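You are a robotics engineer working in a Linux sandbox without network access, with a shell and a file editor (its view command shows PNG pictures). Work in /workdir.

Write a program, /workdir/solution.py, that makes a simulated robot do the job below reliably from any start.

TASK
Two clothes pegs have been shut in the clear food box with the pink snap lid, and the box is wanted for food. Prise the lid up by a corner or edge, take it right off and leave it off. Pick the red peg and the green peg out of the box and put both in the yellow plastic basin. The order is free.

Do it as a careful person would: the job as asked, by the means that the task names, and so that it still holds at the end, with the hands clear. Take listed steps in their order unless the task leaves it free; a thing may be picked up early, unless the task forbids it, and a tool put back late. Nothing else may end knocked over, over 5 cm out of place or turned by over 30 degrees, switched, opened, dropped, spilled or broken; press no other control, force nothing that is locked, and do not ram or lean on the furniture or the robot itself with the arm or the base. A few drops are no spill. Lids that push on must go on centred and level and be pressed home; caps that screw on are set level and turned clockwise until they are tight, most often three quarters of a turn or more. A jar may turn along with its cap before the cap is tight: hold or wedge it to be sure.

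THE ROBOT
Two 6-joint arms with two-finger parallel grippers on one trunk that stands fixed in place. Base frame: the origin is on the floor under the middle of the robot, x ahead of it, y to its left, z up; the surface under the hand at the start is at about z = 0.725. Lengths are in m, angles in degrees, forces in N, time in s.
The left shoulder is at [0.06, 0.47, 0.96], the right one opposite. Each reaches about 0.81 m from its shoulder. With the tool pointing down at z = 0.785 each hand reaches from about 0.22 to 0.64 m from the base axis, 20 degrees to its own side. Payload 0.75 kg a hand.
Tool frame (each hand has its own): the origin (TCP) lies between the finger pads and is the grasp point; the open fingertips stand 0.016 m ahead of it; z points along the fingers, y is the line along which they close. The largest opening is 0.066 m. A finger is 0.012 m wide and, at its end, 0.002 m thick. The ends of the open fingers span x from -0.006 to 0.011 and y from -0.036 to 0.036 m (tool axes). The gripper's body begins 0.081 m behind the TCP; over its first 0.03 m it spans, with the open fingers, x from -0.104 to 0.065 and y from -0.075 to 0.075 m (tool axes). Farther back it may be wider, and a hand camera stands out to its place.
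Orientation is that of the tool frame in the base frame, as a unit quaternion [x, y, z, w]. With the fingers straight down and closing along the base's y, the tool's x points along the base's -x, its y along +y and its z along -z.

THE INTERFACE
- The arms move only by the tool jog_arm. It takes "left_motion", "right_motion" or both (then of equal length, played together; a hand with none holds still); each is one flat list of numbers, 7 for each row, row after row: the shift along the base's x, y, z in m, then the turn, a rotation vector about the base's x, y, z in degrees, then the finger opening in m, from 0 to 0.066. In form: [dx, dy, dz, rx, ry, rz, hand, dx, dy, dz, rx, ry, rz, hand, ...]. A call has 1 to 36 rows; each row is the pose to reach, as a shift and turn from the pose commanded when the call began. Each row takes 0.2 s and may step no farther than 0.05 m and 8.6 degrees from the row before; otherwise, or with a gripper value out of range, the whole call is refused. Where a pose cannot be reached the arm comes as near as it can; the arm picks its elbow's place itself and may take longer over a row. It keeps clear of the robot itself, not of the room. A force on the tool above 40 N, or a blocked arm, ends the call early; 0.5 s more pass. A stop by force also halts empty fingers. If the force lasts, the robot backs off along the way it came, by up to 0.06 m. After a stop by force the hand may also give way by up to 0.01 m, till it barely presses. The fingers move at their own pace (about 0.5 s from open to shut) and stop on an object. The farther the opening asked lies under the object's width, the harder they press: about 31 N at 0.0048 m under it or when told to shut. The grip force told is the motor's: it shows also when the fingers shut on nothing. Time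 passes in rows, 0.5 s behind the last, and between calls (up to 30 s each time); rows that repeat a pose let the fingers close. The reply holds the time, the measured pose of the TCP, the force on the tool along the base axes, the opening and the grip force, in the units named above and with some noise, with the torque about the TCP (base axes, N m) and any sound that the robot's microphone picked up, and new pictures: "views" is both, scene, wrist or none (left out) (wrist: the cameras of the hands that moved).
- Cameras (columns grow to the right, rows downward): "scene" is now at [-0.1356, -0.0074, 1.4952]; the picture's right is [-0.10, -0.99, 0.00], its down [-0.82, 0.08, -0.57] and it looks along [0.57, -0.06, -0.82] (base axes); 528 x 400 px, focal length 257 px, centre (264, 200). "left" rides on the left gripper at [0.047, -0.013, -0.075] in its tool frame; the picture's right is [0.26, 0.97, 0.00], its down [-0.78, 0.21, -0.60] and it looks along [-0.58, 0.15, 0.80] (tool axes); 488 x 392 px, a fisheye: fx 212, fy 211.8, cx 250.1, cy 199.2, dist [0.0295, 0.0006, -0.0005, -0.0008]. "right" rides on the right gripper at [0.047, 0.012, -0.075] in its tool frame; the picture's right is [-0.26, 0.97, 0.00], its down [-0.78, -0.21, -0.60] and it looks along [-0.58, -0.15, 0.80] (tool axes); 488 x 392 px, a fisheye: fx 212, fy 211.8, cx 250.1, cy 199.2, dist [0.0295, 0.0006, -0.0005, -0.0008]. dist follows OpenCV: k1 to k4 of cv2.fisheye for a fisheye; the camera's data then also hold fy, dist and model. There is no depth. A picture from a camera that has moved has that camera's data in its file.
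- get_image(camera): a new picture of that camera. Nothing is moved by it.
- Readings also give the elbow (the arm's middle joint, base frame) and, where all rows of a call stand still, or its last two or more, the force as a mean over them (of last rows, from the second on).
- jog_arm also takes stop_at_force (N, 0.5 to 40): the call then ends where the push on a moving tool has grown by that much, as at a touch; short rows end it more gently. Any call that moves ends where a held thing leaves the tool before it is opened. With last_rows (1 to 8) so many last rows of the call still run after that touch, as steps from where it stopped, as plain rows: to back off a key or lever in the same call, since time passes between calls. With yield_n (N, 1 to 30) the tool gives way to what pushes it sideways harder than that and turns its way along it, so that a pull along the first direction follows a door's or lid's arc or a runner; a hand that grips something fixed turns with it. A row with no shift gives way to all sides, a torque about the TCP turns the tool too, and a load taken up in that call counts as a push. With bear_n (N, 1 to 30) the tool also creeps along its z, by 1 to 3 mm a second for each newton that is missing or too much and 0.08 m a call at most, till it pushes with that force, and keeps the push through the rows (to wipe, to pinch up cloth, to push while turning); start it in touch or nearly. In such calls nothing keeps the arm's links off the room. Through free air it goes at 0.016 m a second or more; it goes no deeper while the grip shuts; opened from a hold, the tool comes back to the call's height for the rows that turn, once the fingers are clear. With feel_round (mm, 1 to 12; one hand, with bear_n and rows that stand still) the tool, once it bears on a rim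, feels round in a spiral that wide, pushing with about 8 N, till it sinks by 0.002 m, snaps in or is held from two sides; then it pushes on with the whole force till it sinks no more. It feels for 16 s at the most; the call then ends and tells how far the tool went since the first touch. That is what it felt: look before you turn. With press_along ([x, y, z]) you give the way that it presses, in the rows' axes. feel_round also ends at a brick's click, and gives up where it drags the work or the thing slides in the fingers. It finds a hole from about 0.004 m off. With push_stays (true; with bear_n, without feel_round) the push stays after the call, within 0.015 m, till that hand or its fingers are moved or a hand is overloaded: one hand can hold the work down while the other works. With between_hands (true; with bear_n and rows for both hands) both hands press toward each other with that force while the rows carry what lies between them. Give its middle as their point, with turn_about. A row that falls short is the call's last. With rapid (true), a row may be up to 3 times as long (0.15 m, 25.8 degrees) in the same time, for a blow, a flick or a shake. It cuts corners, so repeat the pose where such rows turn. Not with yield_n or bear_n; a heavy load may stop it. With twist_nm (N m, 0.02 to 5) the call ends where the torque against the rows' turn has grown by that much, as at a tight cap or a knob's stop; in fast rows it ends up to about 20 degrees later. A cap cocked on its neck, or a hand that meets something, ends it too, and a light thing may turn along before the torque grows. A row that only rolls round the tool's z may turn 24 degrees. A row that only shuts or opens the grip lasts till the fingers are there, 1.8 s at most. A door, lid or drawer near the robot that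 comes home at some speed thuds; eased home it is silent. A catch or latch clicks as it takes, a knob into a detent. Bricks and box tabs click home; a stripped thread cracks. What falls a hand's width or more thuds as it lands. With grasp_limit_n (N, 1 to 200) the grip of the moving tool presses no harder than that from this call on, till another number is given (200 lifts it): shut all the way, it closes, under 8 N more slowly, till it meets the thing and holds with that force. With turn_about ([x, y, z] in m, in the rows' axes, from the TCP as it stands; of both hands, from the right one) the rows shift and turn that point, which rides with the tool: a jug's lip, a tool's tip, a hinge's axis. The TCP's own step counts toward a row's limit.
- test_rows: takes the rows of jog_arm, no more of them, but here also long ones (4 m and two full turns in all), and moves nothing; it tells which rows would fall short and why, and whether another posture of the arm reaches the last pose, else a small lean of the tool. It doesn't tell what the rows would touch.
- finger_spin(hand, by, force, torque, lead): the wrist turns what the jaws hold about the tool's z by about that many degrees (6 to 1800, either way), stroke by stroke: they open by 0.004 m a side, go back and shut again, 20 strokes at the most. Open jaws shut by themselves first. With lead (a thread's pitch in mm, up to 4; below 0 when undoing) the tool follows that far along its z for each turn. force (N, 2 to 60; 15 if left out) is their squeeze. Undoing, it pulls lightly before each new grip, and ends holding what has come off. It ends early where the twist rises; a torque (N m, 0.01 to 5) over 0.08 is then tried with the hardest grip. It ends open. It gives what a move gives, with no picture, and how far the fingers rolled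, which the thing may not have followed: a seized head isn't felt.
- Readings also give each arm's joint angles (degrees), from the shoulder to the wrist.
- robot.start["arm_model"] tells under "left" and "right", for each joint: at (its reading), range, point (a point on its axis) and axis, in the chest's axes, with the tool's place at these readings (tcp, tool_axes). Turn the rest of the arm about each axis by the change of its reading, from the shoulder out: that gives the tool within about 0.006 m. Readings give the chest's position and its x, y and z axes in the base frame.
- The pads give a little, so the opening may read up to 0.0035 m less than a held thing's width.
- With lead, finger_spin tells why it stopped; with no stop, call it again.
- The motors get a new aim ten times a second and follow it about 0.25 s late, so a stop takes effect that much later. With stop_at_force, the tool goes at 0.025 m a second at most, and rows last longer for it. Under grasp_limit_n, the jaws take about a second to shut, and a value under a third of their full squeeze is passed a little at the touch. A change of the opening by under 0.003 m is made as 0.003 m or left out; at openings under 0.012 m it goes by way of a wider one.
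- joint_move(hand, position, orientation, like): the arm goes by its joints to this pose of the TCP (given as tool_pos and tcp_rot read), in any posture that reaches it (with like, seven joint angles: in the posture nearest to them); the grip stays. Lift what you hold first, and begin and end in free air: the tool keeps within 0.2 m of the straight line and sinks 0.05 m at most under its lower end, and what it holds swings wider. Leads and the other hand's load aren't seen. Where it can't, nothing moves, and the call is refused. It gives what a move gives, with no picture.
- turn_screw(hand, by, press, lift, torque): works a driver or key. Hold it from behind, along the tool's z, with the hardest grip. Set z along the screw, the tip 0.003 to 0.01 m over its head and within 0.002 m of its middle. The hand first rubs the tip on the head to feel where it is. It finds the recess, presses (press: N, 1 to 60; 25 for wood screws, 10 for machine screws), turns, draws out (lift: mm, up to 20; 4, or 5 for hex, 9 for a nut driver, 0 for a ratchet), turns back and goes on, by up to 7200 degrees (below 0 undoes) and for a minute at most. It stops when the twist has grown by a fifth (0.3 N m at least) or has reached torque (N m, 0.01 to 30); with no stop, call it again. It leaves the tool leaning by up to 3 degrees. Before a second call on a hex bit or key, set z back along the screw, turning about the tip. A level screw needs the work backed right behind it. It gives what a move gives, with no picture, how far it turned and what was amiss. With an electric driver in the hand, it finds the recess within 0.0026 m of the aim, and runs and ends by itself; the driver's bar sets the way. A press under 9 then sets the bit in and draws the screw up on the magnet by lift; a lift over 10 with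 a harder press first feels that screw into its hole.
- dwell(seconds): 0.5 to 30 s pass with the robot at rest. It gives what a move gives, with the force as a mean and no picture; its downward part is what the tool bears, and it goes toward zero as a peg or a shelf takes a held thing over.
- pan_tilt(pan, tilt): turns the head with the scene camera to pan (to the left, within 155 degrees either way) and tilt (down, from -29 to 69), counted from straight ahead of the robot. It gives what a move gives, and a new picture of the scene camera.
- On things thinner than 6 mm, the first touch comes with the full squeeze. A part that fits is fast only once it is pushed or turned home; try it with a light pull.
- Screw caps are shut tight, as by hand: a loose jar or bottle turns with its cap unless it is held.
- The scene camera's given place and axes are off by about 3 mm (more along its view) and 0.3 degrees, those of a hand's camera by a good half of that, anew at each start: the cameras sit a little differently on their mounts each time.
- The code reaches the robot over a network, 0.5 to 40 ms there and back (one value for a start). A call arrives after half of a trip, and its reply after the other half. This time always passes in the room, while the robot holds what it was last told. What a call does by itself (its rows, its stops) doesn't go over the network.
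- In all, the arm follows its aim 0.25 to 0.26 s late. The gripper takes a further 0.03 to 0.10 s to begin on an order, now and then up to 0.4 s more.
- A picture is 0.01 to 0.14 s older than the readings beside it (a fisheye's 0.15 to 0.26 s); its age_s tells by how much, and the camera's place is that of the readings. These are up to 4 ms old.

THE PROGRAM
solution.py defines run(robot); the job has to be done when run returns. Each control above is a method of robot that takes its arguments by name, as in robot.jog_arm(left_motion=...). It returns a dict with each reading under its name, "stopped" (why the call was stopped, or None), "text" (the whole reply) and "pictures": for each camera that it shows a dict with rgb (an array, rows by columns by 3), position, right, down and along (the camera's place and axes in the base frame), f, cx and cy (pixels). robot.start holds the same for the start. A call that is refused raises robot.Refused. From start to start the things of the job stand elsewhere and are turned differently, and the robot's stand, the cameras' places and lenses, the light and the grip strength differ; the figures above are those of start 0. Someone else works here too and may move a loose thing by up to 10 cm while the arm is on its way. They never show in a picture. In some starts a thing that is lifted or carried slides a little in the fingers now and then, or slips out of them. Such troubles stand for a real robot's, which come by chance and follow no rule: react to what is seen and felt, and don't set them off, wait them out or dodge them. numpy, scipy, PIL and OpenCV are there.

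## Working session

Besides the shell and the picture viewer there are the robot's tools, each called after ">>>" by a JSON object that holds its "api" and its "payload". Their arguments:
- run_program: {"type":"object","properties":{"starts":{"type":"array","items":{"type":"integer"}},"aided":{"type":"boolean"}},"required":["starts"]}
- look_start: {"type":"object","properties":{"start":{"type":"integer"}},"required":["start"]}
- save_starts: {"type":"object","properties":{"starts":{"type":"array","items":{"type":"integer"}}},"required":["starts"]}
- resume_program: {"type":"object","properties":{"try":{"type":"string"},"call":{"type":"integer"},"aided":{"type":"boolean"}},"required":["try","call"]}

Start 0 reads:
clock: 0.0
left_tool_pos: [0.3912, 0.1483, 0.9515]
left_tcp_rot: [0.001, 1.0, 0.003, -0.004]
left_wrist_force: [-0.3, 0.5, -0.4]
left_torque: [-0.02, -0.02, 0.03]
left_opening: 0.066
left_grasp_force: 0.0
left_joint angles: [44.2, 22.7, 0.0, 79.3, 0.0, 78.6, 44.0]
left_elbow: [0.1819, 0.351, 1.2139]
right_tool_pos: [0.3642, -0.2057, 0.9971]
right_tcp_rot: [-0.001, 1.0, -0.003, -0.003]
right_wrist_force: [-0.4, 0.5, 0.3]
right_torque: [-0.01, 0.08, 0.03]
right_opening: 0.066
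right_grasp_force: 0.0
right_joint angles: [41.0, 9.6, 0.0, 89.8, 0.0, 81.2, 40.8]
right_elbow: [0.142, -0.399, 1.246]
chest position: [0.0, -0.0, 0.9601]
chest axes: [[1.0, 0.0004, 0.0], [-0.0004, 1.0, 0.0], [0.0, 0.0, 1.0]]
head pan, tilt: [-5.9, 55.3]
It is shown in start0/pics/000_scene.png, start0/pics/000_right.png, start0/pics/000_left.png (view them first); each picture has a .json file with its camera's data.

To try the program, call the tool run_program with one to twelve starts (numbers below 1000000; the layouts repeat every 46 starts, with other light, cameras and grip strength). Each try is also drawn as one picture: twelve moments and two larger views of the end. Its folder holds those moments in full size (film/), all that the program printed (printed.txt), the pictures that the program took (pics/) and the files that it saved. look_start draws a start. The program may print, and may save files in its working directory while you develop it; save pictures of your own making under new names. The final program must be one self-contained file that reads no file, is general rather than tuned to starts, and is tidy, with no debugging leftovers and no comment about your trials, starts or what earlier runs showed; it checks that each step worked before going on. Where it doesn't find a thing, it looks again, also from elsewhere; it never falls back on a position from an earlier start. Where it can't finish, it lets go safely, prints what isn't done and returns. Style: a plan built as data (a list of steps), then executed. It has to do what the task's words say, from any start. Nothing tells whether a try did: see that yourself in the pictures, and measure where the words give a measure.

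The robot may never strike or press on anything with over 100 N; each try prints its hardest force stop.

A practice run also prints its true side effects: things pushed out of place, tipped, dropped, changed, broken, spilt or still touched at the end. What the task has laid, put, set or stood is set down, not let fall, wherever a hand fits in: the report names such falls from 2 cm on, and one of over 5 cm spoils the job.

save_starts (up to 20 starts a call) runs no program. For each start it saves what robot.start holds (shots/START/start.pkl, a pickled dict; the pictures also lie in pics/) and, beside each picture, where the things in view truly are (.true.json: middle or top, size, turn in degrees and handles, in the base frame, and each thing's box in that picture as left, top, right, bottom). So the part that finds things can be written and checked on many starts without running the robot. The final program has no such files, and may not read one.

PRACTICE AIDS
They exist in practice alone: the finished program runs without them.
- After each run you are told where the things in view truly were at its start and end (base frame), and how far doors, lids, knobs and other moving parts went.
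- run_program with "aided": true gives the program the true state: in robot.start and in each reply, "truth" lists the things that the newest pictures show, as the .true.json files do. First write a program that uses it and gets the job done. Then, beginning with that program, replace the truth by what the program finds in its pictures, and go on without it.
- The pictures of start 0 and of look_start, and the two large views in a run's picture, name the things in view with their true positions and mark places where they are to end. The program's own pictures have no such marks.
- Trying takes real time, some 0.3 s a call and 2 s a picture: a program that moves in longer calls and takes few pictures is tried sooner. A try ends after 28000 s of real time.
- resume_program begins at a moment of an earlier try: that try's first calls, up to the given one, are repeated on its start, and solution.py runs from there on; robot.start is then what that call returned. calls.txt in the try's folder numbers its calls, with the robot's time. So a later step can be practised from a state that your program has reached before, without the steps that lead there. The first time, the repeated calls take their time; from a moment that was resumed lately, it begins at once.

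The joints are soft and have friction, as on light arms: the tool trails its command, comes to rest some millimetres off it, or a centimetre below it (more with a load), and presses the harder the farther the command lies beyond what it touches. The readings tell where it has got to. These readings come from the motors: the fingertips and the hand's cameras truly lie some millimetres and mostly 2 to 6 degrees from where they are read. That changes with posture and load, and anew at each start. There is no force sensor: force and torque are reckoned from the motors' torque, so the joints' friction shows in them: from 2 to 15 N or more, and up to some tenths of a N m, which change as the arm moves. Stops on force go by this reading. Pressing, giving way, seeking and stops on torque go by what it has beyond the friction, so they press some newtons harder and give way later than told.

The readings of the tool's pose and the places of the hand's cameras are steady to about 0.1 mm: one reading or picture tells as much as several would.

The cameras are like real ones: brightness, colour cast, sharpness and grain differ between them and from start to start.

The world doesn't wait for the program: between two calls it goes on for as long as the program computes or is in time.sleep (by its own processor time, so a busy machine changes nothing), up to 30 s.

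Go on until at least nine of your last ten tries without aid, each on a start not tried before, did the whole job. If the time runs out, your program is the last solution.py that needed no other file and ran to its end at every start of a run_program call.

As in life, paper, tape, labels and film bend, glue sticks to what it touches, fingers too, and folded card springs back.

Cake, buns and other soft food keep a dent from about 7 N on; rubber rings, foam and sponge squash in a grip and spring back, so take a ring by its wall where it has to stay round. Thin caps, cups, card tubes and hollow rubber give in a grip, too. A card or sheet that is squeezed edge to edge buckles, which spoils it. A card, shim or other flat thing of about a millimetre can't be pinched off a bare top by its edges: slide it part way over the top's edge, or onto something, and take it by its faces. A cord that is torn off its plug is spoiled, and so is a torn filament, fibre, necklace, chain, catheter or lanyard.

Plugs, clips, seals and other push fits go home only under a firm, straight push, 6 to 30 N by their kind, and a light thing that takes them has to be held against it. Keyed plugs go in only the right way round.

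```bash
cd /workdir; ls -laR . | head -50; cat start0/pics/*.json; nproc; free -g; python3 -c "import numpy, scipy, cv2, PIL; print(numpy.__version__, scipy.__version__, cv2.__version__, PIL.__version__)"
```

```text
.:
total 16
drwxr-xr-x  4 agent agent 4096 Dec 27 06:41 .
drwxr-xr-x 22 root  root  4096 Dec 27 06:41 ..
drwxr-xr-x  2 agent agent 4096 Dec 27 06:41 pics
drwxr-xr-x  3 agent agent 4096 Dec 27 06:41 start0

./pics:
total 8
drwxr-xr-x 2 agent agent 4096 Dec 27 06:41 .
drwxr-xr-x 4 agent agent 4096 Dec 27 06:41 ..

./start0:
total 12
drwxr-xr-x 3 agent agent 4096 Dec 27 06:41 .
drwxr-xr-x 4 agent agent 4096 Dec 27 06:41 ..
drwxr-xr-x 2 agent agent 4096 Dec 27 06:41 pics

./start0/pics:
total 812
drwxr-xr-x 2 agent agent   4096 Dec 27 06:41 .
drwxr-xr-x 3 agent agent   4096 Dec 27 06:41 ..
-rw-r--r-- 1 agent agent    275 Jan  1  1970 000_left.json
-rw-r--r-- 1 agent agent 251461 Jan  1  1970 000_left.png
-rw-r--r-- 1 agent agent    276 Jan  1  1970 000_right.json
-rw-r--r-- 1 agent agent 213717 Jan  1  1970 000_right.png
-rw-r--r-- 1 agent agent    199 Jan  1  1970 000_scene.json
-rw-r--r-- 1 agent agent 338053 Jan  1  1970 000_scene.png
{"position": [0.3451, 0.1345, 1.0271], "right": [-0.2537, 0.9672, 0.0097], "down": [0.7795, 0.1985, 0.5941], "along": [0.5727, 0.1583, -0.8043], "f": 212.0, "cx": 250.1, "cy": 199.2, "fy": 211.8, "dist": [0.0295, 0.0006, -0.0005, -0.0008], "model": "fisheye", "age_s": 0.154}{"position": [0.317, -0.1919, 1.0734], "right": [0.254, 0.9672, -0.0068], "down": [0.7793, -0.2005, 0.5937], "along": [0.5728, -0.1561, -0.8047], "f": 212.0, "cx": 250.1, "cy": 199.2, "fy": 211.8, "dist": [0.0295, 0.0006, -0.0005, -0.0008], "model": "fisheye", "age_s": 0.187}{"position": [-0.1356, -0.0074, 1.4952], "right": [-0.1018, -0.9948, 0.0], "down": [-0.8181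, 0.0837, -0.569], "along": [0.566, -0.0579, -0.8223], "f": 256.9, "cx": 264.0, "cy": 200.0, "age_s": 0.039}2
               total        used        free      shared  buff/cache   available
Mem:               3           0           3           0           0           3
Swap:              0           0           0
2.3.5 1.16.1 4.12.0 12.3.0
```

View /workdir/start0/pics/000_scene.png

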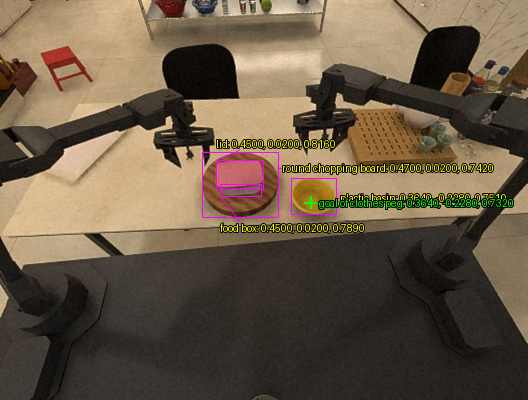

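View /workdir/start0/pics/000_right.png

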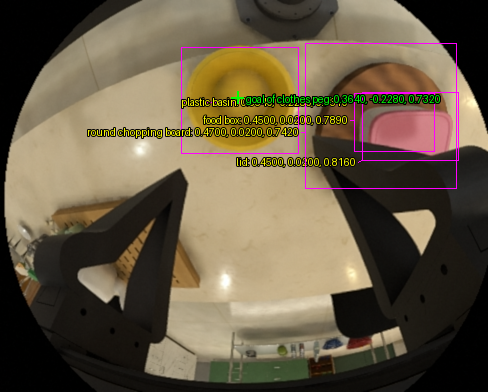

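View /workdir/start0/pics/000_left.png

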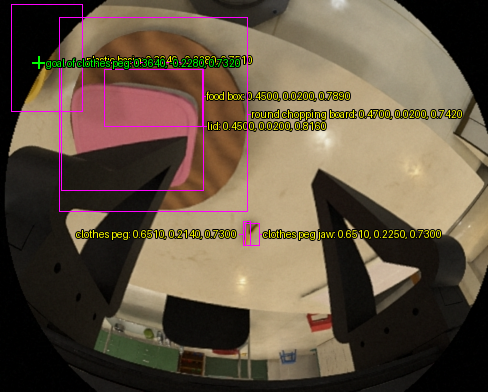

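>>> {"api": "save_starts", "payload": {"starts": [0,1,2,3,4,5,6,7,8,9,10,11,12,13,14,15,16,17,18,19]}}

```text
shots/0: start.pkl, pics/000_scene.true.json, pics/000_right.true.json, pics/000_left.true.json
shots/1: start.pkl, pics/000_scene.true.json, pics/000_right.true.json, pics/000_left.true.json
shots/2: start.pkl, pics/000_scene.true.json, pics/000_right.true.json, pics/000_left.true.json
shots/3: start.pkl, pics/000_scene.true.json, pics/000_right.true.json, pics/000_left.true.json
shots/4: start.pkl, pics/000_scene.true.json, pics/000_right.true.json, pics/000_left.true.json
shots/5: start.pkl, pics/000_scene.true.json, pics/000_right.true.json, pics/000_left.true.json
shots/6: start.pkl, pics/000_scene.true.json, pics/000_right.true.json, pics/000_left.true.json
shots/7: start.pkl, pics/000_scene.true.json, pics/000_right.true.json, pics/000_left.true.json
shots/8: start.pkl, pics/000_scene.true.json, pics/000_right.true.json, pics/000_left.true.json
shots/9: start.pkl, pics/000_scene.true.json, pics/000_right.true.json, pics/000_left.true.json
shots/10: start.pkl, pics/000_scene.true.json, pics/000_right.true.json, pics/000_left.true.json
shots/11: start.pkl, pics/000_scene.true.json, pics/000_right.true.json, pics/000_left.true.json
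shots/12: start.pkl, pics/000_scene.true.json, pics/000_right.true.json, pics/000_left.true.json
shots/13: start.pkl, pics/000_scene.true.json, pics/000_right.true.json, pics/000_left.true.json
shots/14: start.pkl, pics/000_scene.true.json, pics/000_right.true.json, pics/000_left.true.json
shots/15: start.pkl, pics/000_scene.true.json, pics/000_right.true.json, pics/000_left.true.json
shots/16: start.pkl, pics/000_scene.true.json, pics/000_right.true.json, pics/000_left.true.json
shots/17: start.pkl, pics/000_scene.true.json, pics/000_right.true.json, pics/000_left.true.json
shots/18: start.pkl, pics/000_scene.true.json, pics/000_right.true.json, pics/000_left.true.json
shots/19: start.pkl, pics/000_scene.true.json, pics/000_right.true.json, pics/000_left.true.json
```

```bash
cd /workdir; ls -R shots/0; cat shots/0/pics/*.true.json; python3 -c "
import pickle
d=pickle.load(open('shots/0/start.pkl','rb'))
for k,v in d.items():
    if k=='pictures':
        for c,p in v.items(): print(c,{a:(b if a!='rgb' else b.shape) for a,b in p.items()})
    else: print(k,repr(v))
"
```

```text
shots/0:
pics
start.pkl

shots/0/pics:
000_left.json
000_left.png
000_left.true.json
000_right.json
000_right.png
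000_right.true.json
000_scene.json
000_scene.png
000_scene.true.json
{"time_s": 0.0, "things": [{"name": "food box", "centre": [0.45, 0.02, 0.789], "size": [0.151, 0.108, 0.057], "yaw": 90.0, "tilt": 0, "foot_top_z": [0.76, 0.817], "box": [104, 69, 202, 126]}, {"name": "plastic basin", "centre": [0.364, -0.228, 0.751], "size": [0.14, 0.14, 0.051], "yaw": -159.0, "tilt": 0, "foot_top_z": [0.725, 0.776], "box": [11, 4, 82, 111]}, {"name": "lid", "centre": [0.45, 0.02, 0.816], "size": [0.163, 0.116, 0.01], "yaw": 90.0, "tilt": 0, "foot_top_z": [0.811, 0.821], "box": [61, 62, 203, 190]}, {"name": "round chopping board", "centre": [0.47, 0.02, 0.742], "size": [0.28, 0.28, 0.035], "yaw": 90.0, "tilt": 0, "foot_top_z": [0.725, 0.76], "box": [59, 17, 247, 211]}, {"name": "clothes peg", "centre": [0.651, 0.214, 0.73], "size": [0.011, 0.062, 0.011], "yaw": 90.0, "tilt": 0, "foot_top_z": [0.725, 0.736], "box": [243, 221, 250, 245]}, {"name": "clothes peg jaw", "centre": [0.651, 0.225, 0.73], "moves": "turns", "axis": [0.0, 0.0, 1.0], "pivot": [0.65, 0.22, 0.73], "now": -0.0, "shut_open": [0.0, 26.0], "box": [245, 223, 259, 245]}]}{"time_s": 0.0, "things": [{"name": "food box", "centre": [0.45, 0.02, 0.789], "size": [0.151, 0.108, 0.057], "yaw": 90.0, "tilt": 0, "foot_top_z": [0.76, 0.817], "box": [354, 93, 434, 151]}, {"name": "plastic basin", "centre": [0.364, -0.228, 0.751], "size": [0.14, 0.14, 0.051], "yaw": -159.0, "tilt": 0, "foot_top_z": [0.725, 0.776], "box": [181, 47, 298, 153]}, {"name": "lid", "centre": [0.45, 0.02, 0.816], "size": [0.163, 0.116, 0.01], "yaw": 90.0, "tilt": 0, "foot_top_z": [0.811, 0.821], "box": [362, 92, 458, 160]}, {"name": "round chopping board", "centre": [0.47, 0.02, 0.742], "size": [0.28, 0.28, 0.035], "yaw": 90.0, "tilt": 0, "foot_top_z": [0.725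, 0.76], "box": [305, 43, 456, 188]}, {"name": "clothes peg", "centre": [0.651, 0.214, 0.73], "size": [0.011, 0.062, 0.011], "yaw": 90.0, "tilt": 0, "foot_top_z": [0.725, 0.736]}, {"name": "clothes peg jaw", "centre": [0.651, 0.225, 0.73], "moves": "turns", "axis": [0.0, 0.0, 1.0], "pivot": [0.65, 0.22, 0.73], "now": -0.0, "shut_open": [0.0, 26.0]}]}{"time_s": 0.0, "things": [{"name": "food box", "centre": [0.45, 0.02, 0.789], "size": [0.151, 0.108, 0.057], "yaw": 90.0, "tilt": 0, "foot_top_z": [0.76, 0.817], "box": [220, 184, 261, 196]}, {"name": "plastic basin", "centre": [0.364, -0.228, 0.751], "size": [0.14, 0.14, 0.051], "yaw": -159.0, "tilt": 0, "foot_top_z": [0.725, 0.776], "box": [291, 178, 336, 214]}, {"name": "lid", "centre": [0.45, 0.02, 0.816], "size": [0.163, 0.116, 0.01], "yaw": 90.0, "tilt": 0, "foot_top_z": [0.811, 0.821], "box": [216, 160, 263, 189]}, {"name": "round chopping board", "centre": [0.47, 0.02, 0.742], "size": [0.28, 0.28, 0.035], "yaw": 90.0, "tilt": 0, "foot_top_z": [0.725, 0.76], "box": [202, 152, 278, 217]}, {"name": "clothes peg", "centre": [0.651, 0.214, 0.73], "size": [0.011, 0.062, 0.011], "yaw": 90.0, "tilt": 0, "foot_top_z": [0.725, 0.736]}, {"name": "clothes peg jaw", "centre": [0.651, 0.225, 0.73], "moves": "turns", "axis": [0.0, 0.0, 1.0], "pivot": [0.65, 0.22, 0.73], "now": -0.0, "shut_open": [0.0, 26.0]}]}stopped None
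text 'clock: 0.0\nleft_tool_pos: [0.3912, 0.1483, 0.9515]\nleft_tcp_rot: [0.001, 1.0, 0.003, -0.004]\nleft_wrist_force: [-0.3, 0.5, -0.4]\nleft_torque: [-0.02, -0.02, 0.03]\nleft_opening: 0.066\nleft_grasp_force: 0.0\nleft_joint angles: [44.2, 22.7, 0.0, 79.3, 0.0, 78.6, 44.0]\nleft_elbow: [0.1819, 0.351, 1.2139]\nright_tool_pos: [0.3642, -0.2057, 0.9971]\nright_tcp_rot: [-0.001, 1.0, -0.003, -0.003]\nright_wrist_force: [-0.4, 0.5, 0.3]\nright_torque: [-0.01, 0.08, 0.03]\nright_opening: 0.066\nright_grasp_force: 0.0\nright_joint angles: [41.0, 9.6, 0.0, 89.8, 0.0, 81.2, 40.8]\nright_elbow: [0.142, -0.399, 1.246]\nchest position: [0.0, -0.0, 0.9601]\nchest axes: [[1.0, 0.0004, 0.0], [-0.0004, 1.0, 0.0], [0.0, 0.0, 1.0]]\nhead pan, tilt: [-5.9, 55.3]'
clock 0.0
left_tool_pos [0.3912, 0.1483, 0.9515]
left_tcp_rot [0.001, 1.0, 0.003, -0.004]
left_wrist_force [-0.3, 0.5, -0.4]
left_torque [-0.02, -0.02, 0.03]
left_opening 0.066
left_grasp_force 0.0
left_joint angles [44.2, 22.7, 0.0, 79.3, 0.0, 78.6, 44.0]
left_elbow [0.1819, 0.351, 1.2139]
right_tool_pos [0.3642, -0.2057, 0.9971]
right_tcp_rot [-0.001, 1.0, -0.003, -0.003]
right_wrist_force [-0.4, 0.5, 0.3]
right_torque [-0.01, 0.08, 0.03]
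right_opening 0.066
right_grasp_force 0.0
right_joint angles [41.0, 9.6, 0.0, 89.8, 0.0, 81.2, 40.8]
right_elbow [0.142, -0.399, 1.246]
chest position [0.0, -0.0, 0.9601]
chest axes [[1.0, 0.0004, 0.0], [-0.0004, 1.0, 0.0], [0.0, 0.0, 1.0]]
head pan, tilt [-5.9, 55.3]
scene {'position': array([-0.1356, -0.0074,  1.4952]), 'right': array([-0.1018, -0.9948,  0.    ]), 'down': array([-0.8181,  0.0837, -0.569 ]), 'along': array([ 0.566 , -0.0579, -0.8223]), 'f': 256.9, 'cx': 264.0, 'cy': 200.0, 'age_s': 0.039, 'rgb': (400, 528, 3)}
right {'position': array([ 0.317 , -0.1919,  1.0734]), 'right': array([ 0.254 ,  0.9672, -0.0068]), 'down': array([ 0.7793, -0.2005,  0.5937]), 'along': array([ 0.5728, -0.1561, -0.8047]), 'f': 212.0, 'cx': 250.1, 'cy': 199.2, 'fy': 211.8, 'dist': array([ 0.0295,  0.0006, -0.0005, -0.0008]), 'model': 'fisheye', 'age_s': 0.187, 'rgb': (392, 488, 3)}
left {'position': array([0.3451, 0.1345, 1.0271]), 'right': array([-0.2537,  0.9672,  0.0097]), 'down': array([0.7795, 0.1985, 0.5941]), 'along': array([ 0.5727,  0.1583, -0.8043]), 'f': 212.0, 'cx': 250.1, 'cy': 199.2, 'fy': 211.8, 'dist': array([ 0.0295,  0.0006, -0.0005, -0.0008]), 'model': 'fisheye', 'age_s': 0.154, 'rgb': (392, 488, 3)}
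arm_model {'left': {'at': [44.19, 22.69, 0.0, 79.33, 0.0, 78.6, 44.02], 'range': [[-175.0, 175.0], [-104.0, 70.0], [0.0, 0.0], [2.0, 178.0], [-175.0, 175.0], [-105.0, 126.0], [-175.0, 175.0]], 'point': [[0.06, 0.47, -0.048], [0.06, 0.47, 0.0], [0.06, 0.47, 0.0], [0.1824, 0.351, 0.2538], [0.3226, 0.2147, 0.2122], [0.3927, 0.1465, 0.1913], [0.3919, 0.1473, 0.0866]], 'axis': [[0.0, 0.0, -1.0], [0.6971, 0.717, 0.0], [0.0, 0.0, 0.0], [0.6971, 0.717, 0.0], [-0.7013, 0.6818, 0.2082], [0.6971, 0.717, 0.0001], [0.0077, -0.0076, 0.9999]], 'slides': [False, False, False, False, False, False, False], 'tcp': [0.3913, 0.148, -0.0084], 'tool_axes': [[-1.0, 0.0022, 0.007], [0.0023, 1.0, 0.0076], [-0.0069, 0.0076, -0.9999]]}, 'right': {'at': [41.0, 9.61, 0.0, 89.81, 0.01, 81.16, 40.82], 'range': [[-175.0, 175.0], [-104.0, 70.0], [0.0, 0.0], [2.0, 178.0], [-175.0, 175.0], [-105.0, 126.0], [-175.0, 175.0]], 'point': [[0.06, -0.47, -0.0481], [0.06, -0.47, 0.0], [0.06, -0.47, 0.0], [0.1421, -0.3986, 0.2858], [0.291, -0.2692, 0.2531], [0.3655, -0.2045, 0.2367], [0.3647, -0.2052, 0.132]], 'axis': [[0.0, 0.0, 1.0], [-0.656, 0.7548, 0.0], [0.0, 0.0, 0.0], [-0.656, 0.7548, 0.0], [0.7446, 0.6472, -0.1637], [-0.656, 0.7548, 0.0001], [-0.0078, -0.0066, -0.9999]], 'slides': [False, False, False, False, False, False, False], 'tcp': [0.364, -0.2058, 0.037], 'tool_axes': [[-1.0, -0.0021, 0.007], [-0.0022, 1.0, -0.0066], [-0.007, -0.0066, -1.0]]}}
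```

>>> {"api": "save_starts", "payload": {"starts": [20,21,22,23,24,25,26,27,28,29,30,31,32,33,34,35,36,37,38,39]}}

```text
shots/20: start.pkl, pics/000_scene.true.json, pics/000_right.true.json, pics/000_left.true.json
shots/21: start.pkl, pics/000_scene.true.json, pics/000_right.true.json, pics/000_left.true.json
shots/22: start.pkl, pics/000_scene.true.json, pics/000_right.true.json, pics/000_left.true.json
shots/23: start.pkl, pics/000_scene.true.json, pics/000_right.true.json, pics/000_left.true.json
shots/24: start.pkl, pics/000_scene.true.json, pics/000_right.true.json, pics/000_left.true.json
shots/25: start.pkl, pics/000_scene.true.json, pics/000_right.true.json, pics/000_left.true.json
shots/26: start.pkl, pics/000_scene.true.json, pics/000_right.true.json, pics/000_left.true.json
shots/27: start.pkl, pics/000_scene.true.json, pics/000_right.true.json, pics/000_left.true.json
shots/28: start.pkl, pics/000_scene.true.json, pics/000_right.true.json, pics/000_left.true.json
shots/29: start.pkl, pics/000_scene.true.json, pics/000_right.true.json, pics/000_left.true.json
shots/30: start.pkl, pics/000_scene.true.json, pics/000_right.true.json, pics/000_left.true.json
shots/31: start.pkl, pics/000_scene.true.json, pics/000_right.true.json, pics/000_left.true.json
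shots/32: start.pkl, pics/000_scene.true.json, pics/000_right.true.json, pics/000_left.true.json
shots/33: start.pkl, pics/000_scene.true.json, pics/000_right.true.json, pics/000_left.true.json
shots/34: start.pkl, pics/000_scene.true.json, pics/000_right.true.json, pics/000_left.true.json
shots/35: start.pkl, pics/000_scene.true.json, pics/000_right.true.json, pics/000_left.true.json
shots/36: start.pkl, pics/000_scene.true.json, pics/000_right.true.json, pics/000_left.true.json
shots/37: start.pkl, pics/000_scene.true.json, pics/000_right.true.json, pics/000_left.true.json
shots/38: start.pkl, pics/000_scene.true.json, pics/000_right.true.json, pics/000_left.true.json
shots/39: start.pkl, pics/000_scene.true.json, pics/000_right.true.json, pics/000_left.true.json
```

>>> {"api": "save_starts", "payload": {"starts": [40,41,42,43,44,45,46,47]}}

```text
shots/40: start.pkl, pics/000_scene.true.json, pics/000_right.true.json, pics/000_left.true.json
shots/41: start.pkl, pics/000_scene.true.json, pics/000_right.true.json, pics/000_left.true.json
shots/42: start.pkl, pics/000_scene.true.json, pics/000_right.true.json, pics/000_left.true.json
shots/43: start.pkl, pics/000_scene.true.json, pics/000_right.true.json, pics/000_left.true.json
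shots/44: start.pkl, pics/000_scene.true.json, pics/000_right.true.json, pics/000_left.true.json
shots/45: start.pkl, pics/000_scene.true.json, pics/000_right.true.json, pics/000_left.true.json
shots/46: start.pkl, pics/000_scene.true.json, pics/000_right.true.json, pics/000_left.true.json
shots/47: start.pkl, pics/000_scene.true.json, pics/000_right.true.json, pics/000_left.true.json
```

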